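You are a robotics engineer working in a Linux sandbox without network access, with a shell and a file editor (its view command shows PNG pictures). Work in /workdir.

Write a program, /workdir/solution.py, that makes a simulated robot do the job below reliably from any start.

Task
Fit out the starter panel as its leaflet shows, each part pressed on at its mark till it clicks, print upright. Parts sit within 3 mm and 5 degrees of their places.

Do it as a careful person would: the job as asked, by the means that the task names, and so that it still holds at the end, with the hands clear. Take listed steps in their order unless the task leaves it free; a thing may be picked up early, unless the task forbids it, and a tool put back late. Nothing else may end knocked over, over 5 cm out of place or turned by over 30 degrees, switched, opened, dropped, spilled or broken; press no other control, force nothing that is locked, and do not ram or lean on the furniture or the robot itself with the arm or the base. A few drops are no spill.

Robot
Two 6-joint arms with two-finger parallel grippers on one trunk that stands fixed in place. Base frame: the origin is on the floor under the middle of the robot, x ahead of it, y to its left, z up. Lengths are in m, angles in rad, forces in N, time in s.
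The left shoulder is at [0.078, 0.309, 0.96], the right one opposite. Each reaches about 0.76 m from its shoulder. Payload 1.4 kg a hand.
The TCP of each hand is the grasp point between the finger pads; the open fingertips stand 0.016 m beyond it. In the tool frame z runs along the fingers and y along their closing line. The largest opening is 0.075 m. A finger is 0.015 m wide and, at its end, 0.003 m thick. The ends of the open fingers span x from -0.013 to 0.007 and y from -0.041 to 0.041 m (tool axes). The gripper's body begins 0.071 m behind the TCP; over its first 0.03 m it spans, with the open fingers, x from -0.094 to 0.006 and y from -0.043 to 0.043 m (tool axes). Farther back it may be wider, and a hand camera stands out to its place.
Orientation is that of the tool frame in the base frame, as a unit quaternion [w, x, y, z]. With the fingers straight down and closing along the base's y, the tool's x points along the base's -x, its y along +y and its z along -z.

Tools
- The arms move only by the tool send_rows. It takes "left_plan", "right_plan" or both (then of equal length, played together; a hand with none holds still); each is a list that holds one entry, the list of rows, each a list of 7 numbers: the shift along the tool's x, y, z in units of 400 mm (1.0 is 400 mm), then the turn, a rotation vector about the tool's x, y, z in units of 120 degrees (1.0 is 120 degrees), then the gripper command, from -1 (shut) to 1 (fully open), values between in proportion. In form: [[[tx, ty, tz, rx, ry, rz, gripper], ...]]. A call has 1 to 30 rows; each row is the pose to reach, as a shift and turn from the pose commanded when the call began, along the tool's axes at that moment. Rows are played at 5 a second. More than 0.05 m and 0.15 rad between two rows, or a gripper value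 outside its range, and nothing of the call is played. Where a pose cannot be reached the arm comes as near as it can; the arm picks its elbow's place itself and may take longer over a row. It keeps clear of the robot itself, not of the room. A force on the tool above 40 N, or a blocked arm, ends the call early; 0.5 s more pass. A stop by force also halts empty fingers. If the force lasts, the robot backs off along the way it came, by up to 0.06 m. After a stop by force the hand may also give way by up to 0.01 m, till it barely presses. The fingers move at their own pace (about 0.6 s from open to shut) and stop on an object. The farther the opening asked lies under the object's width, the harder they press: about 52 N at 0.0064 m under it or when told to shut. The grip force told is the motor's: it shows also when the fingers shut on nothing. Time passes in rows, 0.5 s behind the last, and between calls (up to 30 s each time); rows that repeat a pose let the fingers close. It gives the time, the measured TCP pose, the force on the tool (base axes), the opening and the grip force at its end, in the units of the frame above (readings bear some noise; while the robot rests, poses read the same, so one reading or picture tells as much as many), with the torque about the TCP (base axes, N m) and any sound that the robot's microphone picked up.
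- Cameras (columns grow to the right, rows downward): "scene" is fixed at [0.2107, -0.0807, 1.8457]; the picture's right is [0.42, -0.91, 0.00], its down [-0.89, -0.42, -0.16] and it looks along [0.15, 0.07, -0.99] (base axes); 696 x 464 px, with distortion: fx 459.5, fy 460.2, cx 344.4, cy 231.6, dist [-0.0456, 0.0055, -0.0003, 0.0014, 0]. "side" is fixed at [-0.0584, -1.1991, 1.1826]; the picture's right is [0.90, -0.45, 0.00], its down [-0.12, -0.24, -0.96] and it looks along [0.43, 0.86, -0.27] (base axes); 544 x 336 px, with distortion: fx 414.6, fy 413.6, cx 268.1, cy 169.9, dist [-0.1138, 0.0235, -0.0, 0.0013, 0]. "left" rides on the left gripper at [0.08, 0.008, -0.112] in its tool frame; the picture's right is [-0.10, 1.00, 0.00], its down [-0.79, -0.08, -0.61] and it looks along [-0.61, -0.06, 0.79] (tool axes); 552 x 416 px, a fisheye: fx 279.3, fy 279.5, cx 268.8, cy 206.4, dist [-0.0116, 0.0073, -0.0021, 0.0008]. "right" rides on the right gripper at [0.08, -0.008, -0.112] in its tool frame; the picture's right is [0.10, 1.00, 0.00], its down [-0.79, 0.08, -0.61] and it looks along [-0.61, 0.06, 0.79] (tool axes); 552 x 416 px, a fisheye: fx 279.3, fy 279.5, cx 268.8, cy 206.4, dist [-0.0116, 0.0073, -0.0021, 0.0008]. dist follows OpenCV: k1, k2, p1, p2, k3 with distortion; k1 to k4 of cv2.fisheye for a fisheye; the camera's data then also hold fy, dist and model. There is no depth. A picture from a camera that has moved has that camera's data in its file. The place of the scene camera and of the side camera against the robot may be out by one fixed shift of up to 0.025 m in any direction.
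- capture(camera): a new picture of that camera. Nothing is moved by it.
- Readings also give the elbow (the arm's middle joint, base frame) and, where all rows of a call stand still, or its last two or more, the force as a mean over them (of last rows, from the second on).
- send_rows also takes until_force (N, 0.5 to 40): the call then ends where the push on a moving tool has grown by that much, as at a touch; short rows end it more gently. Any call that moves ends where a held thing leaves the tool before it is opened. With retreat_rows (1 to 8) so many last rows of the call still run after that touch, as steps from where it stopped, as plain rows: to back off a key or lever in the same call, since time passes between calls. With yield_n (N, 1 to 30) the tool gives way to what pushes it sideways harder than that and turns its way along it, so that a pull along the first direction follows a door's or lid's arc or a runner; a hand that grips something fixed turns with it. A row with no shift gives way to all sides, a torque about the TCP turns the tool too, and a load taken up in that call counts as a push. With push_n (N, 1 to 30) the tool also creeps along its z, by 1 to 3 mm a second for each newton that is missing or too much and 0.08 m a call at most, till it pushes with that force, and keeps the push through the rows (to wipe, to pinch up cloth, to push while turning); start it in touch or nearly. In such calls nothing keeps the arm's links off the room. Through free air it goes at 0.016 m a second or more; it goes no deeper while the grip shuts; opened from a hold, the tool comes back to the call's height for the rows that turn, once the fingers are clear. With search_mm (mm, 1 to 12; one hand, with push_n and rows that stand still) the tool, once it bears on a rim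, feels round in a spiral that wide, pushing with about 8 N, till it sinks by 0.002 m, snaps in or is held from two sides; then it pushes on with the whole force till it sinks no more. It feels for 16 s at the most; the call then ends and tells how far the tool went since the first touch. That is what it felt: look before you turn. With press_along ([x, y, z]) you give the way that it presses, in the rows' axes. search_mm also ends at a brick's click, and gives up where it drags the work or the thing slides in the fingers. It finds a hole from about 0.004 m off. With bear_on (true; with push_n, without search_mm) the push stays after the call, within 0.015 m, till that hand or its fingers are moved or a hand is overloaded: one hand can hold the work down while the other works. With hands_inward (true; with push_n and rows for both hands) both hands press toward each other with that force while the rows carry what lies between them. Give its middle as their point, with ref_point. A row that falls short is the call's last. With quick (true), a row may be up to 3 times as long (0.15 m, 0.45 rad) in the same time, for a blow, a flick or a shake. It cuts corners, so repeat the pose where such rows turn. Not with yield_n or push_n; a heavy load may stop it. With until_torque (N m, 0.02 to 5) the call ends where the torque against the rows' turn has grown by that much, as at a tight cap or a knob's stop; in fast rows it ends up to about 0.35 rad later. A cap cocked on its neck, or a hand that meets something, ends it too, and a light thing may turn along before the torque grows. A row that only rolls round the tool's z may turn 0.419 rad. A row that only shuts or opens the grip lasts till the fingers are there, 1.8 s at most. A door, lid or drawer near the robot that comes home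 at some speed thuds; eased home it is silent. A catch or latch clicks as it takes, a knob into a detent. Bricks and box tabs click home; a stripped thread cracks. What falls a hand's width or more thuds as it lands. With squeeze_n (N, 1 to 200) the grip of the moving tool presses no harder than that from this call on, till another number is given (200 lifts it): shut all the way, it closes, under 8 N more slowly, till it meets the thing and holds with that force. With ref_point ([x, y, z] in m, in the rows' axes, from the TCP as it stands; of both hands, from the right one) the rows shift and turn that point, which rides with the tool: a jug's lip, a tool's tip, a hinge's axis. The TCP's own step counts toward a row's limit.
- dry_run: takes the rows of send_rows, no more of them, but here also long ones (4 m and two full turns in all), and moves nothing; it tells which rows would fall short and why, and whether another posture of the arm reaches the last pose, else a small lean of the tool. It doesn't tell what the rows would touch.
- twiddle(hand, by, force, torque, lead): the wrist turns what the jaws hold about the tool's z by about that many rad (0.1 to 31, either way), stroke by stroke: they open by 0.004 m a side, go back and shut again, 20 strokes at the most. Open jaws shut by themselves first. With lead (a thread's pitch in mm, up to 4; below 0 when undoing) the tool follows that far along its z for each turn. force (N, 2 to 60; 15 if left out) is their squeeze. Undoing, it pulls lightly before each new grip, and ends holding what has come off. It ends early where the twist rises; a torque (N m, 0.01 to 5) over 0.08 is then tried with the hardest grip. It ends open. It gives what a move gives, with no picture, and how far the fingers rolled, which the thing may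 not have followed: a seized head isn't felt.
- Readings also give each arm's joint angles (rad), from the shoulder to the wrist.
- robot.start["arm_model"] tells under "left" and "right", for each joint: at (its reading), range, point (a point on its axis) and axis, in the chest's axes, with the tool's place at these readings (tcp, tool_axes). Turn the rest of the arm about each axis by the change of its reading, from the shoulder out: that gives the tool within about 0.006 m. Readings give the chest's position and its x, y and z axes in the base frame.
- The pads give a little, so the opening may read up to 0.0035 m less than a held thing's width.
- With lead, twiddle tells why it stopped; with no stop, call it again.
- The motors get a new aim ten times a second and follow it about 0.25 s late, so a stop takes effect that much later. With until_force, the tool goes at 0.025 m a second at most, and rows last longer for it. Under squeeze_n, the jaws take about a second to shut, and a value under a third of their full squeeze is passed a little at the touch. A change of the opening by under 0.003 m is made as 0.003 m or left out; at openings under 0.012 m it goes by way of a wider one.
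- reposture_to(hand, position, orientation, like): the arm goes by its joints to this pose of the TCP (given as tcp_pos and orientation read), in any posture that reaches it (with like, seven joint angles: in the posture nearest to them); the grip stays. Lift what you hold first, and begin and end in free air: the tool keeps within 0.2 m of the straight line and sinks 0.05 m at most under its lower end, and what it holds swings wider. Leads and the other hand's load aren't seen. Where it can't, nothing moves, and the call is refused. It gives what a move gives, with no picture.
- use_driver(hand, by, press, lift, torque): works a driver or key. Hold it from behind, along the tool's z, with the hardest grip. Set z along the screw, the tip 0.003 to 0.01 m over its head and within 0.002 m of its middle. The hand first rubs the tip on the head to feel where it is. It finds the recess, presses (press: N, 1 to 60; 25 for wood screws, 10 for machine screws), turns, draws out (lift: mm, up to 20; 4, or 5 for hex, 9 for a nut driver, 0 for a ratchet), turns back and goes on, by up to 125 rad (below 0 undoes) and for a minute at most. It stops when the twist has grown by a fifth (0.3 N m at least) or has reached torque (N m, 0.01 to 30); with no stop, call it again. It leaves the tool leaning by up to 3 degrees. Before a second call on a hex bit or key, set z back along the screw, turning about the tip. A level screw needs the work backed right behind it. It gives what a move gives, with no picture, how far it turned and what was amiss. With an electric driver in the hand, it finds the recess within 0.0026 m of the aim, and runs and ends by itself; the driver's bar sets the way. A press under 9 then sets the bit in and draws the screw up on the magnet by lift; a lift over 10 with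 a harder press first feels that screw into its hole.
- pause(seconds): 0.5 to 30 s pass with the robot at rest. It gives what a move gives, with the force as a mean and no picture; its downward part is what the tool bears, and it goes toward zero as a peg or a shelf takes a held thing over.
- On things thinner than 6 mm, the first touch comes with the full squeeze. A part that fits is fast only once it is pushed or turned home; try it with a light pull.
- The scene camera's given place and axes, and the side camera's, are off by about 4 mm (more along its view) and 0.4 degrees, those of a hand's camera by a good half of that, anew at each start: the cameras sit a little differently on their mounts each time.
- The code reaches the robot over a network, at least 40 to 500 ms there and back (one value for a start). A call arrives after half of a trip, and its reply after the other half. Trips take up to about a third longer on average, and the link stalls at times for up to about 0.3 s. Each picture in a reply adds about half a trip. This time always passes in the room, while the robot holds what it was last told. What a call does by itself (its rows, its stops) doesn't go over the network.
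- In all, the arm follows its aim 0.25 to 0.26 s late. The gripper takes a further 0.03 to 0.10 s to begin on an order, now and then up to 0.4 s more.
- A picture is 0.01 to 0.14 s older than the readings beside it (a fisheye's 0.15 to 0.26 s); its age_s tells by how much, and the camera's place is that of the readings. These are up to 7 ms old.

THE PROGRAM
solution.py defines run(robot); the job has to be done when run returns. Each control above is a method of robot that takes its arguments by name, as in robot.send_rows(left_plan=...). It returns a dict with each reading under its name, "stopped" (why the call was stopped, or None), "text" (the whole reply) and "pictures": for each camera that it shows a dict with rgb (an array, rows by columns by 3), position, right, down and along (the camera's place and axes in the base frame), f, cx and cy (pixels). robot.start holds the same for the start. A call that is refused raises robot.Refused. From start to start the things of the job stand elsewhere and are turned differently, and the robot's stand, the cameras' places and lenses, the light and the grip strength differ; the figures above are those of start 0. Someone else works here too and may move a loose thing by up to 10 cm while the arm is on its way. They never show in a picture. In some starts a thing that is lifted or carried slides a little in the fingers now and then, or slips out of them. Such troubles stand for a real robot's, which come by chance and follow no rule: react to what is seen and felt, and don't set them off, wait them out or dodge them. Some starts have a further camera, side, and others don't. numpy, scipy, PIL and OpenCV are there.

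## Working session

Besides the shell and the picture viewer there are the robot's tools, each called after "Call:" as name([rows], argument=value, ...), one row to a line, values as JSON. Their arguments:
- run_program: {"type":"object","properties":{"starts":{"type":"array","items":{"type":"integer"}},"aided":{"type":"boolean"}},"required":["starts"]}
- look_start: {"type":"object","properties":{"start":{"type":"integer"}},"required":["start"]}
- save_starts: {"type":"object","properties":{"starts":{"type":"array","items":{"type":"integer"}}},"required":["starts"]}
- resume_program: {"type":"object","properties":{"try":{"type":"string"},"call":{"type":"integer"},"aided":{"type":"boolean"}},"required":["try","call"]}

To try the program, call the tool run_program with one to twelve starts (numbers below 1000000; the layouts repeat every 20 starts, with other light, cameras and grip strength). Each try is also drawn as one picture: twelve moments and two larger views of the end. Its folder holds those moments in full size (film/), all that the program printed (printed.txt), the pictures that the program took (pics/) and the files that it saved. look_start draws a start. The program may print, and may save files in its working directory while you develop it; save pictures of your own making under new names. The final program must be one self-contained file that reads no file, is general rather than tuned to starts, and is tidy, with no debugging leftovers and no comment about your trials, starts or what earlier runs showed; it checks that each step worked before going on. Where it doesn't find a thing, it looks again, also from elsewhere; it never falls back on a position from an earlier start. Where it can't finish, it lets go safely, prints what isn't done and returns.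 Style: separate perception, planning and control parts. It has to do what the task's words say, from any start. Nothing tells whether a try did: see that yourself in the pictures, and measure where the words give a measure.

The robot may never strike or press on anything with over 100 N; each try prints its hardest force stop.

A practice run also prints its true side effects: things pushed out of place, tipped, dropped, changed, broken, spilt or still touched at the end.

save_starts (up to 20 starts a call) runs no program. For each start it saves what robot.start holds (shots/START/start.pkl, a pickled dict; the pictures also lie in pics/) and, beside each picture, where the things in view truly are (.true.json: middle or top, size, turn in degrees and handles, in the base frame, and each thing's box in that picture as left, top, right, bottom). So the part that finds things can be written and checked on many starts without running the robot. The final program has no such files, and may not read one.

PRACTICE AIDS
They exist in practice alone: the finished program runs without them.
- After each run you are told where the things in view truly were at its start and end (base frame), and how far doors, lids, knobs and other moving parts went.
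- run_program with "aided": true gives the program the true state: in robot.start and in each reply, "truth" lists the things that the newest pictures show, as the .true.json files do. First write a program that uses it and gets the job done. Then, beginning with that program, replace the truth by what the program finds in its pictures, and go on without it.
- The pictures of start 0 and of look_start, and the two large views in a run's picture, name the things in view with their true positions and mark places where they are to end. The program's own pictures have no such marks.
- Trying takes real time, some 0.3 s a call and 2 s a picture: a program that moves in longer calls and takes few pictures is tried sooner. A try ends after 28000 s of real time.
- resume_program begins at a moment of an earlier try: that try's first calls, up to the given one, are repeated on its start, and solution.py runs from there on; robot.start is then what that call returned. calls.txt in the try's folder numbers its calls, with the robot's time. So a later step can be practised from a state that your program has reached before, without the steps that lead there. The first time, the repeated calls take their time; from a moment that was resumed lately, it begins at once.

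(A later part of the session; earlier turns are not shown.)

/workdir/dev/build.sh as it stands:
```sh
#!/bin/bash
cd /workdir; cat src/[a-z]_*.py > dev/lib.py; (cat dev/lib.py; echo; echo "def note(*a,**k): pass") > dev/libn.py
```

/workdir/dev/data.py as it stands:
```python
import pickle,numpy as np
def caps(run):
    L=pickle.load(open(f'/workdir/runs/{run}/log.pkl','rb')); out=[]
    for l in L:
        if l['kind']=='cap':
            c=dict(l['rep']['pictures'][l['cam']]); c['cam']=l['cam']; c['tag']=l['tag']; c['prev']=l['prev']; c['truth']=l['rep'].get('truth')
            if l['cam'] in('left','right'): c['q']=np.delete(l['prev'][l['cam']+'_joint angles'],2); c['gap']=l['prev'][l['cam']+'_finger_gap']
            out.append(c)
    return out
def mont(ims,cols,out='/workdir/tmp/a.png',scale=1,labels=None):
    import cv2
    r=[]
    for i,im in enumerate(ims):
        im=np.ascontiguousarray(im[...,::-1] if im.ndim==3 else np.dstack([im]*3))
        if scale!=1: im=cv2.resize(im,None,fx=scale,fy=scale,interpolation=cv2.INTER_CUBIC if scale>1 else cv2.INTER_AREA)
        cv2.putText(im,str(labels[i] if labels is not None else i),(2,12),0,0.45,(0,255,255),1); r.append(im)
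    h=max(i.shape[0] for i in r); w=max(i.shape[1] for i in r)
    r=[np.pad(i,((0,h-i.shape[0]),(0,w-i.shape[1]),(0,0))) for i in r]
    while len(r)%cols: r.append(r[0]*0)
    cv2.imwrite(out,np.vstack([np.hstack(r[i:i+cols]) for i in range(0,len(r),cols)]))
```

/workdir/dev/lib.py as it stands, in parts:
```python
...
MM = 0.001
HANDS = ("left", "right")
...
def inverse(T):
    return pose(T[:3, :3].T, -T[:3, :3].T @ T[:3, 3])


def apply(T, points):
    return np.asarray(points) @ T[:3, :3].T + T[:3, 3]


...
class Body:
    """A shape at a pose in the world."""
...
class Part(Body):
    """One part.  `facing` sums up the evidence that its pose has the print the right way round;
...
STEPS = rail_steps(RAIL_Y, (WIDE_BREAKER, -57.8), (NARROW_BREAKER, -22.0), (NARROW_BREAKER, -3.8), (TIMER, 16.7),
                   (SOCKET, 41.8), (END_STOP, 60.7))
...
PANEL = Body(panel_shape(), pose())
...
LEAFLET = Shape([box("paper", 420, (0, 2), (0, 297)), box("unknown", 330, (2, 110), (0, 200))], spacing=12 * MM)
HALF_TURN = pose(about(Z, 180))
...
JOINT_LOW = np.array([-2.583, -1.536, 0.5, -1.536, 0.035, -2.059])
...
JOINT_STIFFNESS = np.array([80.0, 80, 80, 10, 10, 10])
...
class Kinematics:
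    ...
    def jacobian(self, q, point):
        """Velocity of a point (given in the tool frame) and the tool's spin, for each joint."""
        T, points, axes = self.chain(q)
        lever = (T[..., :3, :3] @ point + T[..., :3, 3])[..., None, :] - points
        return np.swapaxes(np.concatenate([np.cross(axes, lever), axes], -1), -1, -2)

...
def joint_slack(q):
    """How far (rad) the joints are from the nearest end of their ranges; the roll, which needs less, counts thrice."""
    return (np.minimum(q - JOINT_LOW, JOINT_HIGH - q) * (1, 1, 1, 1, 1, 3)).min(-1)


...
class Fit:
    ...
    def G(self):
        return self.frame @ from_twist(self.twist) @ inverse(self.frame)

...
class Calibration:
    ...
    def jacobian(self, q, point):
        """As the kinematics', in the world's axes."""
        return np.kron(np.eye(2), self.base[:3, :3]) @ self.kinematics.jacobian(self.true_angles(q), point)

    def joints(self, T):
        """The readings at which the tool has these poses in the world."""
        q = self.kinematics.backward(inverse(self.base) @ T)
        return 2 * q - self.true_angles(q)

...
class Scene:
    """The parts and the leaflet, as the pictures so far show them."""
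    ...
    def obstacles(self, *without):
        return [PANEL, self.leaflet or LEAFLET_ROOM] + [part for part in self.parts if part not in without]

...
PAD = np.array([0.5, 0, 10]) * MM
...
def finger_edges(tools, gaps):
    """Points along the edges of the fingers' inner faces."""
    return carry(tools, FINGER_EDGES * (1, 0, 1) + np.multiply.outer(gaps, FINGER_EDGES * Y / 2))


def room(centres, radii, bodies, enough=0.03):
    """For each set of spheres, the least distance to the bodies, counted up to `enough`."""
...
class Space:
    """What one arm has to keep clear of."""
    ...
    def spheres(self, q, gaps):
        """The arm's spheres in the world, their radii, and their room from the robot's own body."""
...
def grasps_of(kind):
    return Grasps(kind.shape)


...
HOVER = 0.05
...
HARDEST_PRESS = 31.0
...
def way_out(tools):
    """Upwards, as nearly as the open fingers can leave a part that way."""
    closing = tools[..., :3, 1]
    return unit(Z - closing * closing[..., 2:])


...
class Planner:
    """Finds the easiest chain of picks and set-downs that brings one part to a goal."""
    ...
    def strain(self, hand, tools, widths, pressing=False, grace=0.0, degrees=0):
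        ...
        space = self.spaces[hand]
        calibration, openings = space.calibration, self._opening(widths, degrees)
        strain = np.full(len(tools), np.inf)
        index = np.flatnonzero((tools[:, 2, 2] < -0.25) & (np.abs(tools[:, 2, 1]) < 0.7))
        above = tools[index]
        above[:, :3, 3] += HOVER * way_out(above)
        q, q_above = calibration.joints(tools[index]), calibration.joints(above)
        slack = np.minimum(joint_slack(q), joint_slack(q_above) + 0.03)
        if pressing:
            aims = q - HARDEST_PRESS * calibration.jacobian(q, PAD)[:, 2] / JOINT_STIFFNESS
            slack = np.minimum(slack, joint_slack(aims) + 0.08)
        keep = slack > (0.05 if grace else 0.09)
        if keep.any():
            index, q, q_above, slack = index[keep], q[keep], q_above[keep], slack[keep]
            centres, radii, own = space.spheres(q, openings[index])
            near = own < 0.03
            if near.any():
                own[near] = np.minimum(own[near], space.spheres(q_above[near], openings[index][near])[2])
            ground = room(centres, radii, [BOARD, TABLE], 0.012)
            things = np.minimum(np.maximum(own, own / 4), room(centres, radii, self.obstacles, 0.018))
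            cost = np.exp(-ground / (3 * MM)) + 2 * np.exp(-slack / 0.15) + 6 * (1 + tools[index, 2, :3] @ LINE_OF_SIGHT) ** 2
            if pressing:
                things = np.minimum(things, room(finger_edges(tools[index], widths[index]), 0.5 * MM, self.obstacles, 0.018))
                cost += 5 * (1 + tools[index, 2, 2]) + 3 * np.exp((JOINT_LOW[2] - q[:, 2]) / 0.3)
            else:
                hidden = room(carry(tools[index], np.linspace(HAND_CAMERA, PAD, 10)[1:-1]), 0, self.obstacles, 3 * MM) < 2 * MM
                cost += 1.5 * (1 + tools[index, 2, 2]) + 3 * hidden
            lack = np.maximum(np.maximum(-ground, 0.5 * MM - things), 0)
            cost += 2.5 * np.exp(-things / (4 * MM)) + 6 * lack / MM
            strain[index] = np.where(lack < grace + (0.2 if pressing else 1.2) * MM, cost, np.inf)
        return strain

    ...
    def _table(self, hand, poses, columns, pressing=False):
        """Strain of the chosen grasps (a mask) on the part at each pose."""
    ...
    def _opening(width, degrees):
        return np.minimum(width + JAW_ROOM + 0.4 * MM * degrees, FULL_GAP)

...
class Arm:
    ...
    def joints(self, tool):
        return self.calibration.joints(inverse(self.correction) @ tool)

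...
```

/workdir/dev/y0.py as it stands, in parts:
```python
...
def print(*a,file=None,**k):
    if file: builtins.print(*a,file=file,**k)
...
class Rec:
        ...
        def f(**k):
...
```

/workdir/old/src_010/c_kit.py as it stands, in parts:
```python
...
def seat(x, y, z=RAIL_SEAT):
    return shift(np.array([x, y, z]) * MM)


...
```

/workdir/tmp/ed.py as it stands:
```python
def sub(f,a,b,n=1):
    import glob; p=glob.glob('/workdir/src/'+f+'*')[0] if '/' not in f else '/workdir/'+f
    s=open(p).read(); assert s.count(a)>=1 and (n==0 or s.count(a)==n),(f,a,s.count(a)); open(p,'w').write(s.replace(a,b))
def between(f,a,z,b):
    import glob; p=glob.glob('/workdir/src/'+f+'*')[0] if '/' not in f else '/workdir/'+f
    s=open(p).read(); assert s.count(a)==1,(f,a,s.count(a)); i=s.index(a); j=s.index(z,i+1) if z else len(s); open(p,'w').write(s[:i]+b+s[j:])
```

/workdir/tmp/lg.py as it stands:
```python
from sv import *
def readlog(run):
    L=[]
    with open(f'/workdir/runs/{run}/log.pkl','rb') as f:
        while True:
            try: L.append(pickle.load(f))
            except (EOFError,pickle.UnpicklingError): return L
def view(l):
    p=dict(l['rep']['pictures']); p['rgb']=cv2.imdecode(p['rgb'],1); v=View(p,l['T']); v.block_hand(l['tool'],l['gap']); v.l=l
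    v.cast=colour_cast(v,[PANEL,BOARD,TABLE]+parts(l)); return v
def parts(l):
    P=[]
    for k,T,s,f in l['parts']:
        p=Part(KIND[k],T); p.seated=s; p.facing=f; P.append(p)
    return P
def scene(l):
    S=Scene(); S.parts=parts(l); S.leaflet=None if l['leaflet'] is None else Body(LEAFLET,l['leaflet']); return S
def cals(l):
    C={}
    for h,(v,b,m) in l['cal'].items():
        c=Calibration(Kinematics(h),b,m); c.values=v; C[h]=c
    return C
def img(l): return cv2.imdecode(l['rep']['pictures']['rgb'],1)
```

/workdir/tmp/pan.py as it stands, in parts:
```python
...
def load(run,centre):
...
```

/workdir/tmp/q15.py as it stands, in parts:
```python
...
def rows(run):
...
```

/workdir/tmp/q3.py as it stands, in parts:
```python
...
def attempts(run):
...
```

```bash
cd /workdir; cat src/f_calibration.py | sed -n 1,110p; cat tmp/q3.py
```

```text
# =============================================================================
# Perception: where the panel is, and where the arms truly are
# =============================================================================

def camera_pose(picture):
    return pose(turn(rotvec(np.c_[picture["right"], picture["down"], picture["along"]])), picture["position"])


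def contrast_maps(rgb, usable, cell):
    """Local contrast in brightness and in warmth of colour, for a map with cells of this size."""
    level = np.log(rgb.astype(np.float32) + 15)
    usable = usable.astype(np.float32)
    maps = []
    for values, reach in ((0.6 * level.mean(2), 0.02), (level[..., 0] - level[..., 2], 0.05)):
        mean = cv2.GaussianBlur(values * usable, (0, 0), reach / cell)
        mean /= cv2.GaussianBlur(usable, (0, 0), reach / cell) + 1e-6
        maps.append(np.clip(values - mean, -0.3, 0.3) * usable)
    return np.dstack(maps)


def search_panel(view, reach, heights, yaws, cell=6 * MM):
    """Where the panel on its board matches a view best, by the pattern seen from above: (score, pose)."""
    def grid(half):
        return np.dstack(np.meshgrid(np.arange(-half, half + 1), np.arange(-half, half + 1), [0])) * cell

    half, slack = int(0.42 / cell), int(reach / cell)
    eye = 100 * Z
    paints = cast([PANEL, BOARD, TABLE], eye, unit(grid(half).reshape(-1, 3) - eye))[1]
    pattern = PAINT_RGB[paints].reshape(2 * half + 1, -1, 3)
    pattern = contrast_maps(pattern, np.ones(pattern.shape[:2]), cell)
    best = (0.0, pose())
    for height in heights:
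        pixels = view.project(grid(half + slack) + height * Z).astype(np.float32)
        usable = lookup(view.usable, pixels)
        seen = contrast_maps(cv2.remap(cv2.blur(view.rgb, (3, 3)), pixels, None, cv2.INTER_LINEAR), usable, cell)
        for yaw in yaws:
            turned = cv2.warpAffine(pattern, cv2.getRotationMatrix2D((half, half), -float(yaw), 1), pattern.shape[:2])
            _, score, _, place = cv2.minMaxLoc(cv2.matchTemplate(seen, turned, cv2.TM_CCORR) / (turned ** 2).sum())
            if score > best[0]:
                best = (score, pose(about(Z, yaw), (*(np.array(place) - slack) * cell, height)))
    return best


def find_fingertips(views, mount):
    """Where the open fingers' tips are in the camera's frame: they are dark in all of the views."""
    view = views[0]
    silhouette = np.percentile([v.rgb.max(2) for v in views], 85, axis=0)
    pixels = []
    for tip in Calibration.FINGERTIPS:
        u, v = view.project(apply(view.T @ inverse(mount), tip)).round().astype(int)
        window = cv2.resize(silhouette[v - 20:v + 20, u - 20:u + 20], None, fx=4, fy=4)
        _, labels = cv2.connectedComponents((window < np.percentile(window, [3, 70]).mean()).astype(np.uint8))
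        rows, columns = np.nonzero(labels == np.bincount(labels[-1], minlength=2)[1:].argmax() + 1)
        end = rows < rows.min() + 16
        pixels.append((np.array([columns[end].mean(), rows[end].mean()]) - 81.5) / 4 + (u, v))
    to_tool = mount[:3, :3] @ view.T[:3, :3].T
    rays = view.rays(pixels) @ to_tool.T
    rays /= rays[:, 2:]
    tips = mount[:3, 3] + rays * np.ptp(Calibration.FINGERTIPS[:, 1]) / np.ptp(rays[:, 1])
    if np.abs(tips - Calibration.FINGERTIPS).max() < 9 * MM:
        return apply(inverse(mount), tips)
    return None


class Calibration:
    """Learns from sightings of the panel how an arm's joint readings place its hand in the world.

    The unknowns, six of each: the robot's place, the joints' zeros, the camera's seat on the hand, the
    joints' sag under weight and their play."""

    USUAL = np.r_[np.zeros(18), 0.0007, 0.0007, 0.0005, 0.01, 0.009, 0.01, 0.0018, 0.0005, 0.0005, 0.0018, 0.0018, 0.0015]
    SIGMA = np.r_[0.02, 0.02, 0.02, 0.005, 0.008, 0.02, 0.015, 0.012, 0.012, 0.04, 0.03, 0.045, [0.003] * 3, [0.005] * 3,
                  1e-4, 4e-4, 6e-4, 0.004, 0.004, 0.004, [0.001] * 6]
    NOISE = np.diag([0.6 * MM] * 3 + [0.003] * 3) ** 2
    FINGERTIPS = np.array([(5, -39, 15.5), (5, 39, 15.5)]) * MM

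    def __init__(self, kinematics, base, mount):
        self.kinematics, self.first_base, self.first_mount = kinematics, base, mount
        self.base, self.mount = base, mount
        self.values, self.covariance = self.prior = self.USUAL, np.diag(self.SIGMA ** 2)
        self.sightings, self.fingertips = [], None

    def _loads(self, q, drift, pressing=0):
        torques = self.kinematics.weight_torques(q) - pressing
        resting = np.tanh(torques / 0.08)
        return torques, resting - (1 - np.abs(resting)) * drift

    def true_angles(self, q, drift=0, pressing=0):
        """`drift` tells for each joint (-1 to 1) which way it last moved, `pressing` its torque on what the hand touches."""
        torques, play = self._loads(q, drift, pressing)
        return q + self.values[6:12] + self.values[18:24] * torques + self.values[24:] * play

    def tool(self, q, drift=0, pressing=0):
        return self.base @ self.kinematics.forward(self.true_angles(q, drift, pressing))

    def jacobian(self, q, point):
        """As the kinematics', in the world's axes."""
        return np.kron(np.eye(2), self.base[:3, :3]) @ self.kinematics.jacobian(self.true_angles(q), point)

    def joints(self, T):
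        """The readings at which the tool has these poses in the world."""
        q = self.kinematics.backward(inverse(self.base) @ T)
        return 2 * q - self.true_angles(q)

    def _sensitivity(self, q, drift):
        """Camera poses for a batch of readings, and their twists (own axes) for a change of each unknown."""
        cameras = self.tool(q, drift) @ self.mount
        to_camera = np.zeros((len(q), 6, 6))
import sys,re,pickle,numpy as np
def vec(s): return np.array(s.split(),float)
def attempts(run):
    A=[]; cur=None; n=0
    for l in open(run+'/out.txt'):
        m=re.search(r'#(\d+)',l)
        if m: n=int(m.group(1))
        m=re.search(r"load \['([\d.]+)",l)
        if m: lm=float(m.group(1))
        if l.startswith('STEP'): w=l.split(); step=int(w[1]); hand='L' if ' left ' in l else 'R'; cur=None; k=0
        m=re.search(r'then True (\S+) .* z \[(.*?)\]',l)
        if m: z=vec(m.group(2))
        m=re.search(r'goal \[(.*?)\] leeway (\S+)',l)
        if m: goal=vec(m.group(1)); lee=float(m.group(2))
        m=re.search(r' at \[(.*?)\] ([\d.]+)$',l)
        if m and not l.startswith('STEP'): at=float(m.group(2)); atv=vec(m.group(1))
        m=re.search(r' low \[(.*?)\]',l)
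        if m: cur=dict(run=run,step=step,hand=hand,n=n,z=z,at=at,atv=atv,low=vec(m.group(1)),F=[],ok=False,goal=goal,k=k,lm=lm,lee=lee); A.append(cur); k+=1
        m=re.search(r' F(\d+) \[(.*?)\]',l)
        if m and cur: cur['F'].append(vec(m.group(2)))
        if 'click at' in l and cur: cur['ok']=True
        m=re.search(r'SEATED.*\[(.*?)\]',l)
        if m and cur: cur['end']=vec(m.group(1))
    return A
def show(a):
    F=a['F']; s=' '.join('%.1f,%.1f,%.0f'%tuple(f[:3]) for f in F)
    print('%2d%s%d #%d z(%.1f,%.1f) g%.1f l%.1f at%.1f m%.2f low %.1f,%.1f,%.0f| %s r(%d,%d,%d) %s'%(a['step'],a['hand'],a['k'],a['n'],*a['z'][:2],a['goal'][0],a['lee'],a['at'],a['lm'],*a['low'][:3],s,*(F[-1] if F else a['low'])[3:],'OK %.1f,%.1f'%tuple(a.get('end',[9,9])[:2]) if a['ok'] else 'no'))
if __name__=='__main__':
    bad='-b' in sys.argv; st=[int(x) for a in sys.argv if a[:2]=='-s' for x in a[2:].split(',')]
    runs=[a for a in sys.argv[1:] if a[0]!='-']
    if '-t' in sys.argv:
        for run in runs:
            A=attempts(run); print(run[-7:],' '.join('%d%s:%d'%(s,[a for a in A if a['step']==s][-1]['hand'],sum(a['step']==s for a in A)) for s in sorted({a['step'] for a in A})))
    else:
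      for run in runs:
        print(run)
        for a in attempts(run):
            if bad and a['ok'] or st and a['step'] not in st: continue
            show(a)
```

```bash
cd /workdir/tmp; cat > q17.py <<'EOF'
from q15 import *
R=[]
for run in sys.argv[1:]:
    L=readlog(run); C=None
    for a,S in rows(run):
        if not S or a['step']>13: continue
        l0=S[0][0]
        if 'cal' not in l0: continue
        hand={'L':'left','R':'right'}[a['hand']]; cal=cals(l0)[hand]; p=parts(l0)[l0['load']]
        foot=apply(inverse(l0['tool']),p.T[:3,3]); J=cal.jacobian(l0['q'],foot)[:3]; Cm=J/JOINT_STIFFNESS@J.T*1000
        k=[i for i,s in enumerate(S) if s[5]]
        if not k: continue
        last=[i for i,s in enumerate(S) if s[4]]; last=last[0] if last else k[-1]
        d0=S[k[0]-1][1]; d1=S[last][1]; F=np.array(a['F'])
        K2=np.linalg.inv(Cm); f=K2[:,2]/K2[2,2]
        Cy=Cm-np.outer(Cm[:,1],Cm[1])/Cm[1,1]
        R.append(dict(run=run,a=a,d0=d0,d1=d1,d12=S[k[0]][1],C=Cm,f=f,slope=Cy[0,2]/Cy[2,2],sh=J[0,1]/J[2,1],z=l0['tool'][:3,2],F=F))
pickle.dump(R,open('/tmp/q17.pkl','wb'))
EOF
python q17.py 014_start41 014_start42 014_start44 014_start45 014_start46 014_start47 013_start4 013_start20; python - <<'EOF'
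import pickle,numpy as np
R=pickle.load(open('/tmp/q17.pkl','rb'))
R=[r for r in R if r['d0'][2]-r['d1'][2]>4.5]
print(len(R))
for h in 'LR':
  for lo,hi in ((-1,-.55),(-.55,-.35),(-.35,-.1),(-.1,.1),(.1,.35),(.35,1)):
    S=[r for r in R if r['a']['hand']==h and lo<=r['z'][0]<hi]
    if not S: continue
    g=lambda f:np.array([f(r) for r in S])
    dx=g(lambda r:r['d1'][0]-r['d0'][0]); est=g(lambda r:r['F'][-1][0]-r['F'][0][0])
    print(h,lo,hi,'n',len(S),'dx %.1f±%.1f'%(dx.mean(),dx.std()),'est %.1f±%.1f'%(est.mean(),est.std()),'slope %.2f'%g(lambda r:r['slope']).mean(),'sh %.2f'%g(lambda r:r['sh']).mean(),'f',g(lambda r:r['f'][:2]).mean(0).round(2),'Cxx %.1f Czz %.1f'%(g(lambda r:r['C'][0,0]).mean(),g(lambda r:r['C'][2,2]).mean()),'ok %.2f'%g(lambda r:r['a']['ok']).mean(),'start %.1f/%.1f'%(g(lambda r:r['d0'][0]).mean(),g(lambda r:r['F'][0][0]).mean()))
S=[r for r in R if not r['a']['ok']]
e=np.array([[r['F'][-1][0]-r['d1'][0],r['F'][0][0]-r['d0'][0]] for r in S]); print(len(S),e.mean(0),e.std(0))
EOF
```

```text
110
L -0.35 -0.1 n 2 dx 0.0±0.0 est -0.8±0.5 slope -0.32 sh 0.34 f [ 0.11 -0.15] Cxx 8.2 Czz 2.9 ok 1.00 start 0.4/0.9
L -0.1 0.1 n 37 dx 0.0±0.5 est 0.0±1.0 slope 0.08 sh 0.40 f [-0.02 -0.12] Cxx 8.6 Czz 2.6 ok 1.00 start 0.1/0.3
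L 0.1 0.35 n 14 dx -1.0±1.2 est 0.9±1.5 slope 0.38 sh 0.25 f [-0.13 -0.18] Cxx 9.4 Czz 3.6 ok 0.93 start 1.3/1.1
L 0.35 1 n 7 dx -1.1±1.4 est 1.6±0.8 slope 0.52 sh 0.24 f [-0.2 -0.2] Cxx 9.8 Czz 4.3 ok 0.71 start 1.4/1.6
R -1 -0.55 n 29 dx 3.0±1.5 est 2.9±1.9 slope -0.73 sh -0.20 f [ 0.85 -0.19] Cxx 2.9 Czz 3.7 ok 0.14 start 0.4/-0.0
R -0.55 -0.35 n 3 dx 0.3±0.5 est -0.7±0.4 slope -0.78 sh -0.20 f [ 0.59 -0.26] Cxx 5.5 Czz 4.9 ok 1.00 start 0.2/0.3
R -0.35 -0.1 n 15 dx 0.2±0.5 est -0.2±1.1 slope -0.78 sh -0.26 f [ 0.32 -0.19] Cxx 7.1 Czz 3.2 ok 1.00 start 0.6/0.5
R -0.1 0.1 n 3 dx -0.3±0.5 est -1.3±2.0 slope -0.58 sh -0.24 f [ 0.23 -0.35] Cxx 9.5 Czz 5.1 ok 1.00 start 0.8/0.3
28 [ 0.19285714 -0.325     ] [1.46090201 0.60393058]
```

```bash
cd /workdir/tmp; grep "STEP 12\|then" ../runs/014_start44/out.txt | grep -A1 "STEP 12" | cut -c1-200; python - <<'EOF'
import q3,glob,numpy as np
A=[a for r in glob.glob('/workdir/runs/01[34]*') for a in q3.attempts(r)]
F=[a for a in A if a['k']==0]
for h in 'LR':
  for lo,hi in ((-1,-.55),(-.55,-.35),(-.35,-.1),(-.1,.1),(.1,.35),(.35,.55),(.55,1)):
    S=[a for a in F if a['hand']==h and lo<=a['z'][0]<hi]
    if S: print(h,lo,hi,len(S),'%.2f'%np.mean([a['ok'] for a in S]),'fail steps',[a['step'] for a in S if not a['ok']])
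for s in range(17):
    S=[a for a in F if a['step']==s]; print(s,len(S),'%.2f'%np.mean([a['ok'] for a in S]),' '.join('%s%.0f%s'%(a['hand'],a['z'][0]*10,'' if a['ok'] else '!') for a in S))
EOF
```

```text
STEP 12 green terminal right press cost 12.9 at [159.1 -73.8  -1.8] up [-1.  0.  0.] z [-0.7  0.2 -0.7] pad [-3.6  0.  26.3] y [ 0. -1.  0.] # 748 cpu 154 min 43
   then True 6.4 [ 63.3 -72.    0.4] z [-0.7  0.  -0.7]
STEP 12 green terminal right press cost 7.7 at [301.3 -33.3  13.3] up [-0.  0.  1.] z [ 0.6  0.1 -0.8] pad [ 3.6  0.  26.3] y [0. 1. 0.] # 847 cpu 158 min 50
   then True 5.7 [ 63.3 -72.    0.4] z [-0.6 -0.  -0.8]
STEP 12 green terminal right press cost 7.8 at [225.8 -34.1  13.3] up [-0.  0.  1.] z [-0.6 -0.1 -0.8] pad [ 3.6  0.  26.3] y [0. 1. 0.] # 957 cpu 161 min 58
   then True 6.2 [ 63.3 -72.    0.4] z [-0.6 -0.  -0.8]
STEP 12 green terminal right press cost 7.8 at [225.5 -33.4  13.3] up [-0. -0.  1.] z [-0.6 -0.1 -0.8] pad [ 3.6  0.  26.3] y [0. 1. 0.] # 1064 cpu 165 min 65
   then True 7.3 [ 63.3 -72.    0.4] z [-0.6 -0.  -0.8]
L -0.35 -0.1 1 1.00 fail steps []
L -0.1 0.1 66 0.92 fail steps [6, 6, 15, 15, 7]
L 0.1 0.35 27 0.89 fail steps [2, 16, 3]
L 0.35 0.55 6 0.67 fail steps [3, 3]
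R -1 -0.55 21 0.38 fail steps [3, 8, 9, 10, 15, 12, 12, 12, 12, 12, 12, 12, 12]
R -0.55 -0.35 16 0.50 fail steps [14, 5, 1, 5, 14, 4, 4, 4]
R -0.35 -0.1 12 0.83 fail steps [4, 4]
R -0.1 0.1 21 0.95 fail steps [7]
0 10 1.00 L1 R-0 R-4 R-7 L-0 L-1 R-5 L3 L0 L0
1 10 0.90 L1 L3 L1 R-5! L0 L0 L3 L1 L3 L1
2 10 0.90 L3! L3 L1 R-4 L0 L-0 L4 L3 L4 L3
3 11 0.64 L4! L4 L3! R-6! R-4 L-0 L-0 R0 L3 L4! L3
4 12 0.58 R-4 R-3! R-1 L-0 L-0 R-3 R-3 R-1 R-3! R-4! R-4! R-4!
5 10 0.80 R0 R-3 R-5! R-1 R-4! L4 L1 R-1 R-1 R-1
6 10 0.80 L0! L0! L0 L0 L0 L-0 L-0 L0 L0 R-0
7 10 0.80 R-3 L-0 R-1 R-4 R-3 L3 R-1 R-1 R-1! L-0!
8 10 0.90 L-2 L-0 L0 R-6! L-0 L-0 R-6 L-0 L-0 L0
9 11 0.91 L0 L-0 L-0 R-6! R-1 L-0 L-0 L0 L-0 R-5 L-0
10 10 0.90 L0 L-0 L-0 R-6! L0 L-0 L-0 L0 L0 L0
11 10 1.00 L-0 L-0 L-0 R-1 L-0 L-0 R-3 L-0 R-2 L-0
12 15 0.47 L0 L-0 L-0 L-0 L0 R-7 R-7! R-6! R-6! R-6! R-7! R-3 R-6! R-6! R-6!
13 8 1.00 L-0 L-0 L-0 L-0 L0 R-7 R-7 R-1
14 9 0.78 R0 R-4! R-3 R-2 R-4 R-4! R-0 R-0 R-0
15 7 0.57 R-8 L-0! L-0! R-7! L2 R-8 R-8
16 7 0.86 L1! L1 L1 L1 L1 L1 L1
```

```bash
cd /workdir/tmp; cat p1.py p6.py p7.py; sed -n 1,200p ../src/d_robot.py | head -75
```

```text
from sv import *
def lean(T): return np.degrees(np.arctan2(-T[2,0],-T[2,2]))
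for n in sys.argv[1:]:
    C,lT,P=pickle.load(open(f'tmp/w_{n}.pkl','rb')); S=Scene(); S.parts=[Part(KIND[k],T) for k,T in P]; S.leaflet=Body(LEAFLET,lT); t0=time.time(); out=[]
    for p in S.parts: p.facing=5
    for step in STEPS:
        kind,seat=step[:2]
        o=''; sp=[]
        for i in range(7):
            m=plan_step(C,S,step,sp)
            if not m: o+=' FAIL'; part=[p for p in S.loose if p.kind is kind][0]; break
            part=m.part; sp.append(part); k=part.kind
            o+=' '+k.name[:2]+k.name[-1]+('^' if part.T[2,2]>.8 else '_')+'%s%.0f(%d>%d)'%(m.hold.hand[0].upper(),m.cost,lean(part.T@m.hold.grasp),lean(m.destination@m.hold.grasp))+'~'*(not np.allclose(m.hold.reach,m.hold.grasp)); part.T=m.destination
            if m.pressing: break
        part.T=seat; part.seated=True; out.append(o)
    print(n,'%.0fs'%(time.time()-t0),' |'.join(out),flush=True)
from lg import *
import time
run,n,k=sys.argv[1],int(sys.argv[2]),int(sys.argv[3])
L=readlog(run)
while 'T' not in L[n]: n-=1
l=L[n]; S=scene(l); C=cals(l); step=STEPS[k]
for h,c in C.items(): c.fingertips=getattr(c,'fingertips',None)
for p in S.loose:
    if p.kind is step.kind:
        P=Planner(C,S.obstacles(p),p); print(p.middle*1000,p.T[2,:3],'easiest',P.easiest_pick,{h:(np.isfinite(c).sum(),c.min()) for h,(c,_) in P.picks.items()})
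        goals=np.array([step.seat,step.seat@HALF_TURN]); 
        for h in HANDS:
            t=P._table(h,goals,True,True); print(h,np.isfinite(t).sum(),t.min())
        m=P.towards(step.seat); print(m.cost,m.pressing)
for p in S.fitted: print(p.kind.name,p.T[:3,3]*1000,rotvec(p.T[:3,:3])*1000)
from lg import *
np.set_printoptions(precision=1)
run,n,k=sys.argv[1],int(sys.argv[2]),int(sys.argv[3])
L=readlog(run)
while 'T' not in L[n]: n-=1
l=L[n]; S=scene(l); C=cals(l); step=STEPS[k]; G=grasps_of(step.kind); obs=[PANEL,S.leaflet]+S.fitted
for h in HANDS:
    t=step.seat@G.T; i=np.flatnonzero((t[:,2,2]<-.25)&(abs(t[:,2,1])<.7)); t=t[i]; a=t.copy(); a[:,:3,3]+=HOVER*way_out(a); op=Planner._opening(G.width[i],0); c=C[h]
    q,qa=c.joints(t),c.joints(a); sp=Space(c,[]); ce,ra,own=sp.spheres(q,op); th=room(ce,ra,obs); fe=room(finger_edges(t,G.width[i]),.5*MM,obs,.018)
    aims=q-HARDEST_PRESS*c.jacobian(q,PAD)[:,2]/JOINT_STIFFNESS; R=[]
    for j in range(len(i)):
        m=np.array([(joint_slack(q[j])-.09)*100,(joint_slack(qa[j])-.06)*100,(joint_slack(aims[j])-.01)*100,own[j]*1000,th[j]*1000,fe[j]*1000]); R.append((m.min(),m.round(1),q[j],t[j,:3,2],t[j,:3,1],apply(G.T[i[j]],PAD)*1000))
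    for r in sorted(R,key=lambda r:-r[0])[:6]: print(h[0],*r[1:])


# =============================================================================
# The robot's kinematics and hull, in its own base frame.  All take batches.
# =============================================================================

JOINT_LOW = np.array([-2.583, -1.536, 0.5, -1.536, 0.035, -2.059])
JOINT_HIGH = np.array([3.019, 2.059, 2.9, 1.536, 3.107, 2.059])
JOINT_STIFFNESS = np.array([80.0, 80, 80, 10, 10, 10])
PARKED = np.array([-0.6, 0.05, 1.6, 1.3, 1.57, 0.0])
FULL_GAP = 0.075
SHOULDER_BEAM = Shape([box("black", (-80, 160), 900, (830, 885))], spacing=1)


def spin(axis, angles):
    """Rotations about the x (0), y (1) or z (2) axis."""
    R = np.zeros(np.shape(angles) + (3, 3))
    a, b = (axis + 1) % 3, (axis + 2) % 3
    R[..., axis, axis] = 1
    R[..., a, a] = R[..., b, b] = np.cos(angles)
    R[..., b, a] = np.sin(angles)
    R[..., a, b] = -R[..., b, a]
    return R


class Kinematics:
    """A yaw joint, three pitch joints, a side swing and a roll."""

    OFFSET, UPPER_ARM, FOREARM, FOREARM_BEND, WRIST = 0.02, 0.264, 0.25224, 0.24017, 0.074
    TCP = np.array([0.044, 0, 0.1664])

    def __init__(self, hand):
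        self.sign = 1 if hand == "right" else -1
        self.foot = np.array([0.06, -0.3 * self.sign, 0.96])

    def chain(self, q):
        """The tool's pose, and a point on the axis and the axis of each joint."""
        q = np.moveaxis(np.asarray(q, float), -1, 0)
        yaw = spin(2, self.sign * q[0])
        shoulder = self.foot + self.OFFSET * yaw[..., 0]
        elbow = shoulder + self.UPPER_ARM * (yaw @ spin(1, q[1]))[..., 2]
        wrist = elbow + self.FOREARM * (yaw @ spin(1, q[1] + q[2] - self.FOREARM_BEND))[..., 2]
        pitched = yaw @ spin(1, q[1] + q[2] + q[3])
        swing = wrist + self.WRIST * pitched[..., 2]
        R = pitched @ spin(0, self.sign * (q[4] - np.pi / 2)) @ spin(2, self.sign * q[5])
        T = np.zeros(R.shape[:-2] + (4, 4))
        T[..., :3, :3], T[..., :3, 3], T[..., 3, 3] = R, swing + R @ self.TCP, 1
        points = np.stack([self.foot + 0 * shoulder, shoulder, elbow, wrist, swing, swing], -2)
        axes = np.stack([self.sign * yaw[..., 2]] + [yaw[..., 1]] * 3
                        + [self.sign * pitched[..., 0], self.sign * R[..., 2]], -2)
        return T, points, axes

    def forward(self, q):
        return self.chain(q)[0]

    def backward(self, T):
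        """Joint angles for tool poses; they lie outside the joints' ranges where a pose is out of reach."""
        R = T[..., :3, :3]
        x, y, z = np.moveaxis(T[..., :3, 3] - R @ self.TCP - self.foot, -1, 0)
        yaw = np.arctan2(y, x)
        R = spin(2, -yaw) @ R
        pitch = np.arctan2(R[..., 0, 2], R[..., 2, 2]) % (2 * np.pi)
        swing = np.arcsin(np.clip(-R[..., 1, 2], -1, 1))
        roll = np.arctan2(R[..., 1, 0], R[..., 1, 1])
        out, up = np.hypot(x, y) - self.OFFSET - self.WRIST * np.sin(pitch), z - self.WRIST * np.cos(pitch)
        a, b = self.UPPER_ARM, self.FOREARM
        bend = np.arccos(np.clip((out ** 2 + up ** 2 - a ** 2 - b ** 2) / (2 * a * b), -1, 1))
        lean = np.arctan2(out, up) - np.arctan2(b * np.sin(bend), a + b * np.cos(bend))
        elbow = bend + self.FOREARM_BEND
        return np.stack([self.sign * yaw, lean, elbow, pitch - lean - elbow,
                         np.pi / 2 + self.sign * swing, self.sign * roll], -1)

    def jacobian(self, q, point):
        """Velocity of a point (given in the tool frame) and the tool's spin, for each joint."""
        T, points, axes = self.chain(q)
```

```bash
cd /workdir/tmp; python - <<'EOF'
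from ed import *
sub('i_','cost += 5 * (1 + tools[index, 2, 2]) + 3 * np.exp((JOINT_LOW[2] - q[:, 2]) / 0.3)','cost += 5 * lean + 70 * lean ** 2 + 3 * np.exp((JOINT_LOW[2] - q[:, 2]) / 0.3)')
sub('i_','cost += 1.5 * (1 + tools[index, 2, 2]) + 3 * hidden','cost += 1.5 * lean + 3 * hidden')
sub('i_','''            if pressing:
                things = np.minimum(things''','''            lean = 1 + tools[index, 2, 2]
            if pressing:
                things = np.minimum(things''')
EOF
bash ../dev/build.sh; cat > mkw.py <<'EOF'
from lg import *
for run in sys.argv[1:]:
    L=readlog(run); k=next(i for i,l in enumerate(L) if 'step' in l); l=next(l for l in L[k:] if 'T' in l); S=scene(l)
    pickle.dump((cals(l),l['leaflet'],[(p.kind.name,p.T) for p in S.parts]),open('/workdir/tmp/w_%s.pkl'%run.split('start')[1],'wb')); print(run,len(S.parts))
EOF
python mkw.py 014_start41 014_start42 014_start44 014_start45 014_start46 014_start47 013_start4
cat > p8.py <<'EOF'
from sv import *
for n in sys.argv[1:]:
    C,lT,P=pickle.load(open(f'/workdir/tmp/w_{n}.pkl','rb')); S=Scene(); S.leaflet=Body(LEAFLET,lT); o=[]
    for step in STEPS:
        p=Part(step.kind,step.seat); P=Planner(C,S.obstacles(),p); goals=np.array([step.seat,step.seat@HALF_TURN][:1+p.kind.symmetric]); s=[]
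        for h in HANDS:
            t=P._table(h,goals,True,True); i,j=np.unravel_index(t.argmin(),t.shape); s.append('%.0f'%t.min() if np.isfinite(t.min()) else '-')
        o.append('/'.join(s).rjust(5)); p.seated=True; S.parts.append(p)
    print(n.rjust(2),(inverse(C['left'].base)[:2,3]*1000).round(),' '.join(o),flush=True)
EOF
cd ..; python tmp/p8.py 4 20 21 22 23 25 27 30 32 34 37 41 42 44 45 46 47
```

```text
014_start41 0
014_start42 16
014_start44 0
014_start45 0
014_start46 0
014_start47 0
013_start4 0Traceback (most recent call last):
  File "/workdir/tmp/p8.py", line 7, in <module>
    t=P._table(h,goals,True,True); i,j=np.unravel_index(t.argmin(),t.shape); s.append('%.0f'%t.min() if np.isfinite(t.min()) else '-')
  File "/workdir/dev/libn.py", line 1526, in _table
    table[first:first + batch, index] = self.strain(hand, tools.reshape(-1, 4, 4), widths, pressing).reshape(len(tools), -1)
                                        ~~~~~~~~~~~^^^^^^^^^^^^^^^^^^^^^^^^^^^^^^^^^^^^^^^^^^^^^^^^^
  File "/workdir/dev/libn.py", line 1495, in strain
    things = np.minimum(np.maximum(own, own / 4), room(centres, radii, self.obstacles, 0.018))
                                                  ~~~~^^^^^^^^^^^^^^^^^^^^^^^^^^^^^^^^^^^^^^^
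  File "/workdir/dev/libn.py", line 1259, in room
    corners = body.corners
              ^^^^^^^^^^^^
  File "/workdir/dev/libn.py", line 180, in corners
    return apply(self.T, self.shape.corners)
  File "/workdir/dev/libn.py", line 48, in apply
    return np.asarray(points) @ T[:3, :3].T + T[:3, 3]
                                ~^^^^^^^^
TypeError: 'NoneType' object is not subscriptable
```

```bash
cd /workdir/tmp; sed -i 's/L\[k:\] if/L[k+1:] if/' mkw.py; python mkw.py 014_start41 014_start42 014_start44 014_start45 014_start46 014_start47 013_start4; cd ..; python tmp/p8.py 4 20 21 22 23 25 27 30 32 34 37 41 42 44 45 46 47
```

```text
014_start41 16
014_start42 17
014_start44 17
014_start45 17
014_start46 17
014_start47 16
013_start4 17
 4 [382.  -6.]   1/3   2/5   3/4   3/3   4/2   4/2   0/1   0/2   2/-  2/20  2/20  2/20   2/7   2/5   0/1   3/2   3/3
20 [483. -45.]   3/4   -/4   -/3   -/3   -/2   -/2   1/1   1/2   5/2   4/2   4/2   6/2   -/2   -/2   1/1   -/2   6/3
21 [380. -53.]   1/2   3/2   4/1   5/1   -/1   -/1   0/0   1/2   2/4   2/3   3/2   3/2   3/2   4/2   0/1   6/1   3/3
22 [388. -44.]   1/2   4/3   4/2   5/1   -/1   -/1   0/0   1/2   2/-   2/5   2/4   3/3   3/3   4/2   0/1   6/1   3/2
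23 [373.  99.]  0/11  1/10   1/9   1/6   1/9   2/5   0/1   0/2   2/-  2/20  2/20  2/20  2/20  2/20   0/2   1/5   2/4
25 [433.  52.]  0/12  3/10   3/9   4/7   -/2   5/2   0/2   0/2   2/-  2/20  2/20  2/20  2/20  2/20   0/3   4/2   3/4
27 [391.  98.]   0/9   1/9   2/7   2/5   1/9   2/4   0/1   0/2   2/-  2/20  2/20  2/20  2/20  2/20   0/2   1/4   2/4
30 [426. -56.]   1/4   7/2   9/2   9/1   -/1   -/2   0/1   1/2   3/4   3/3   3/3   4/2   4/2   -/2   1/1   -/1   4/3
32 [395.  -8.]   1/4   3/5   3/4   4/4   -/2   5/2   0/1   0/2   2/-  2/20  2/20  2/20   2/7   3/5   0/1   4/2   3/3
34 [384.  52.]   0/5   2/6   2/5   2/4   2/9   3/3   0/0   0/2   2/-  2/20  2/20  2/20  2/20  2/20   0/1   2/3   2/3
37 [386.  53.]   0/8   2/7   2/7   2/5   2/9   3/4   0/1   0/2   2/-  2/20  2/20  2/20  2/20  2/20   0/2   2/4   2/3
41 [383. -49.]   1/2   3/2   4/1   5/1   -/1   -/1   0/0   1/2   2/4   2/3   2/3   3/2   3/2   4/2   0/1   6/1   3/3
42 [383. -49.]   1/2   3/3   4/2   5/1   -/1   -/1   0/0   1/2   2/-   2/5   2/4   3/3   3/2   4/2   0/1   6/1   3/2
44 [385.  -2.]   1/3   2/5   3/4   3/3   4/2   4/2   0/1   0/2   2/-  2/20  2/20  2/20   2/7   2/5   0/1   3/2   3/3
45 [429.  47.]  0/12  3/10   3/9   4/6   -/3   5/2   0/2   0/2   2/-  2/20  2/20  2/20  2/20  2/20   0/3   4/3   3/4
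46 [431.  55.]  0/12  3/10   3/9   4/6   5/9   5/4   0/2   0/2   2/-  2/20  2/20  2/20  2/20  2/20   0/2   4/6   3/4
47 [393. 100.]   0/9   1/9   2/7   2/5   1/9   2/4   0/1   0/2   2/-  2/20  2/20  2/20  2/20  2/20   0/2   1/4   2/4
```

```bash
cd /workdir; cat > tmp/p9.py <<'EOF'
from sv import *
np.set_printoptions(precision=2)
n,k,h=sys.argv[1],int(sys.argv[2]),sys.argv[3]
C,lT,P=pickle.load(open(f'/workdir/tmp/w_{n}.pkl','rb')); step=STEPS[k]; G=grasps_of(step.kind); obs=[PANEL,Body(LEAFLET,lT)]+[Body(s.kind.shape,s.seat) for s in STEPS[:k]]
t=step.seat@G.T; i=np.flatnonzero((t[:,2,2]<-.7)&(abs(t[:,2,1])<.7)); t=t[i]; a=t.copy(); a[:,:3,3]+=HOVER*way_out(a); op=Planner._opening(G.width[i],0); c=C[h]
q,qa=c.joints(t),c.joints(a); sp=Space(c,[]); ce,ra,own=sp.spheres(q,op); th=room(ce,ra,obs); fe=room(finger_edges(t,G.width[i]),.5*MM,obs,.018)
aims=q-HARDEST_PRESS*c.jacobian(q,PAD)[:,2]/JOINT_STIFFNESS; R={}
for j in range(len(i)):
    m=np.array([(joint_slack(q[j])-.09)*100,(joint_slack(qa[j])-.06)*100,(joint_slack(aims[j])-.01)*100,own[j]*1000,th[j]*1000,fe[j]*1000]); key=tuple(np.r_[t[j,:3,1],t[j,0,2],t[j,1,2]].round(1)+0)
    if key not in R or R[key][0]<m.min(): R[key]=(m.min(),m.round(0),q[j],apply(G.T[i[j]],PAD).round(3)*1000)
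for k in sorted(R):
    if abs(k[1])>.9: print(np.array(k),*R[k][1:])
EOF
python tmp/p9.py 44 12 right; python tmp/p9.py 47 12 right | head -30
```

```text
[ 0.  -1.   0.  -0.7  0. ] [43. 50. 43. 30.  7. -0.] [ 0.5   0.45  2.38 -0.14  0.89 -0.89] [ 4.  0. 26.]
[ 0.  -1.   0.  -0.6  0. ] [50. 57. 50. 30.  3. -0.] [ 0.57  0.5   2.31 -0.06  1.03 -0.86] [ 0.  0. 11.]
[ 0.  -1.   0.  -0.5  0. ] [58. 65. 58. 30.  3. -0.] [ 0.63  0.5   2.23  0.08  1.15 -0.85] [ 0.  0. 11.]
[ 0.  -1.   0.  -0.4  0. ] [67. 75. 67. 30.  4. -0.] [ 0.68  0.53  2.14  0.22  1.26 -0.82] [ 0.  0. 11.]
[ 0.  -1.   0.  -0.3  0. ] [77. 85. 78. 30.  4. -0.] [ 0.74  0.57  2.04  0.35  1.37 -0.79] [ 0.  0. 11.]
[ 0.  -1.   0.  -0.1  0. ] [89. 82. 90. 30. -0. -0.] [ 0.79  0.63  1.92  0.49  1.47 -0.76] [ 0.  0. 11.]
[ 0. -1.  0.  0.  0.] [78. 65. 97. 30.  0. -1.] [ 0.83  0.68  1.79  0.66  1.57 -0.72] [ 0.  0. 21.]
[ 0.  -1.   0.   0.1  0. ] [61. 49. 87. 30.  3. -1.] [ 0.87  0.75  1.65  0.84  1.65 -0.68] [ 0.  0. 31.]
[ 0.  -1.   0.   0.3  0. ] [46. 35. 80. 30. -5. -3.] [ 0.9   0.85  1.51  0.98  1.73 -0.64] [ 0.  0. 31.]
[ 0.  -1.   0.   0.4  0. ] [ 31.  20.  73.  30. -14. -10.] [ 0.93  0.97  1.36  1.14  1.8  -0.59] [ 0.  0. 31.]
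[ 0.  -1.   0.   0.5  0. ] [ 17.   8.  66.  30. -21. -12.] [ 0.95  1.09  1.21  1.28  1.87 -0.54] [ 4.  0. 26.]
[ 0.  -1.   0.   0.6  0. ] [ -4. -12.  50.  30. -24. -12.] [ 0.98  1.24  0.98  1.49  1.92 -0.48] [ 0.  0. 31.]
[ 0.  -1.   0.   0.7  0. ] [-23. -28.  27.  30. -38.  -4.] [ 0.99  1.4   0.76  1.67  1.98 -0.43] [ 4.  0. 26.]
[ 0.   1.   0.  -0.7  0. ] [ 9. 12. 16. 30.  3.  1.] [ 0.29  0.7   2.43 -0.26  0.82  2.  ] [ 4.  0. 21.]
[ 0.   1.   0.  -0.6  0. ] [ 4.  8. 12. 30.  8.  1.] [ 0.34  0.62  2.41 -0.14  0.96  2.02] [ 4.  0. 21.]
[ 0.   1.   0.  -0.5  0. ] [-4. -0.  4. 30.  8.  1.] [0.39 0.53 2.38 0.01 1.09 2.04] [ 4.  0. 26.]
[ 0.   1.   0.  -0.4  0. ] [-15. -11.  -7.  30.   8.   1.] [0.45 0.49 2.33 0.14 1.22 2.08] [ 4.  0. 26.]
[ 0.   1.   0.  -0.3  0. ] [-27. -24. -19.  30.   8.   2.] [0.51 0.47 2.27 0.27 1.34 2.12] [ 4.  0. 26.]
[ 0.   1.   0.  -0.1  0. ] [-42. -38. -34.  30.   8.   3.] [0.57 0.48 2.19 0.4  1.46 2.17] [ 4.  0. 26.]
[0. 1. 0. 0. 0.] [-58. -54. -50.  30.   8.   3.] [0.63 0.5  2.1  0.54 1.57 2.22] [ 4.  0. 26.]
[0.  1.  0.  0.1 0. ] [-76. -72. -68.  30.   9.   2.] [0.69 0.55 2.   0.68 1.67 2.28] [ 4.  0. 26.]
[0.  1.  0.  0.3 0. ] [-95. -91. -87.  30.   8.   1.] [0.74 0.61 1.89 0.83 1.77 2.35] [ 4.  0. 26.]
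[0.  1.  0.  0.4 0. ] [-116. -112. -108.   30.    5.   -0.] [0.79 0.69 1.76 0.98 1.85 2.41] [ 4.  0. 26.]
[0.  1.  0.  0.5 0. ] [-137. -134. -129.   30.  -12.   -0.] [0.83 0.78 1.62 1.14 1.92 2.49] [ 4.  0. 26.]
[0.  1.  0.  0.6 0. ] [-160. -157. -152.   30.  -25.   -1.] [0.87 0.89 1.47 1.31 1.98 2.56] [ 4.  0. 26.]
[0.  1.  0.  0.7 0. ] [-184. -180. -176.   30.  -30.   -0.] [0.9  1.01 1.31 1.49 2.03 2.64] [ 4.  0. 26.]
[ 0.  -1.   0.  -0.7  0. ] [61. 68. 59. 30.  7. -0.] [ 0.79  0.56  2.2  -0.29  1.07 -0.66] [ 4.  0. 26.]
[ 0.  -1.   0.  -0.6  0. ] [73. 79. 71. 30.  3. -0.] [ 0.84  0.62  2.08 -0.13  1.17 -0.67] [ 0.  0. 11.]
[ 0.  -1.   0.  -0.5  0. ] [85. 92. 83. 30.  3. -0.] [ 0.88  0.64  1.96  0.06  1.27 -0.67] [ 0.  0. 11.]
[ 0.  -1.   0.  -0.4  0. ] [ 98. 106.  97.  30.   4.  -0.] [ 0.91  0.69  1.83  0.25  1.36 -0.67] [ 0.  0. 11.]
[ 0.  -1.   0.  -0.3  0. ] [101.  89. 104.  30.   4.  -0.] [ 0.95  0.76  1.68  0.43  1.44 -0.66] [ 0.  0. 11.]
[ 0.  -1.   0.  -0.1  0. ] [83. 71. 94. 30. -0. -0.] [ 0.98  0.84  1.51  0.62  1.52 -0.64] [ 0.  0. 11.]
[ 0. -1.  0.  0.  0.] [61. 49. 81. 30.  0. -1.] [ 1.01  0.93  1.32  0.84  1.6  -0.62] [ 0.  0. 21.]
[ 0.  -1.   0.   0.1  0. ] [38. 26. 65. 30.  3. -1.] [ 1.04  1.04  1.09  1.07  1.67 -0.59] [ 0.  0. 31.]
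[ 0.  -1.   0.   0.3  0. ] [14.  2. 35. 30. -5. -3.] [ 1.06  1.21  0.81  1.3   1.73 -0.56] [ 0.  0. 31.]
[ 0.  -1.   0.   0.4  0. ] [-36. -33. -23.  30. -15. -10.] [ 1.08  1.52  0.23  1.68  1.79 -0.52] [ 0.  0. 31.]
[ 0.  -1.   0.   0.5  0. ] [-36. -35. -24.  30. -25.  -5.] [ 1.1   1.6   0.23  1.74  1.84 -0.48] [ 0.  0. 11.]
[ 0.  -1.   0.   0.6  0. ] [-38. -44. -24.  30. -32.  -2.] [ 1.11  1.63  0.23  1.83  1.88 -0.44] [ 0.  0. 11.]
[ 0.  -1.   0.   0.7  0. ] [-48. -53. -25.  30. -27.  -2.] [ 1.12  1.67  0.23  1.92  1.93 -0.39] [ 4.  0. 16.]
[ 0.   1.   0.  -0.7  0. ] [-93. -89. -85.  30.   8.   1.] [ 0.64  0.72  2.35 -0.52  0.99  2.34] [ 4.  0. 26.]
[ 0.   1.   0.  -0.6  0. ] [-86. -82. -78.  30.   8.   1.] [ 0.68  0.65  2.3  -0.3   1.1   2.31] [ 4.  0. 26.]
[ 0.   1.   0.  -0.5  0. ] [-84. -80. -76.  30.   8.   1.] [ 0.72  0.6   2.23 -0.1   1.21  2.31] [ 4.  0. 26.]
[ 0.   1.   0.  -0.4  0. ] [-86. -82. -78.  30.   8.   1.] [0.76 0.58 2.14 0.09 1.31 2.32] [ 4.  0. 26.]
[ 0.   1.   0.  -0.3  0. ] [-91. -88. -83.  30.   8.   2.] [0.8  0.59 2.04 0.27 1.41 2.33] [ 4.  0. 26.]
[ 0.   1.   0.  -0.1  0. ] [-100.  -96.  -92.   30.    8.    3.] [0.84 0.62 1.92 0.45 1.51 2.36] [ 4.  0. 26.]
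[0. 1. 0. 0. 0.] [-110. -106. -102.   30.    8.    3.] [0.88 0.67 1.78 0.63 1.6  2.39] [ 4.  0. 26.]
[0.  1.  0.  0.1 0. ] [-122. -119. -114.   30.    9.    2.] [0.92 0.74 1.63 0.82 1.68 2.44] [ 4.  0. 26.]
[0.  1.  0.  0.3 0. ] [-136. -132. -128.   30.    8.    1.] [0.95 0.83 1.46 1.01 1.76 2.48] [ 4.  0. 26.]
[0.  1.  0.  0.4 0. ] [-151. -147. -143.   30.    5.   -0.] [0.98 0.94 1.27 1.21 1.82 2.53] [ 4.  0. 26.]
[0.  1.  0.  0.5 0. ] [-167. -164. -159.   30.  -12.   -0.] [1.01 1.08 1.04 1.43 1.88 2.59] [ 4.  0. 26.]
[0.  1.  0.  0.6 0. ] [-184. -181. -176.   30.  -25.   -1.] [1.04 1.27 0.72 1.69 1.93 2.64] [ 4.  0. 26.]
[0.  1.  0.  0.7 0. ] [-202. -199. -194.   30.  -31.   -0.] [1.06 1.54 0.23 2.04 1.97 2.7 ] [ 4.  0. 26.]
```

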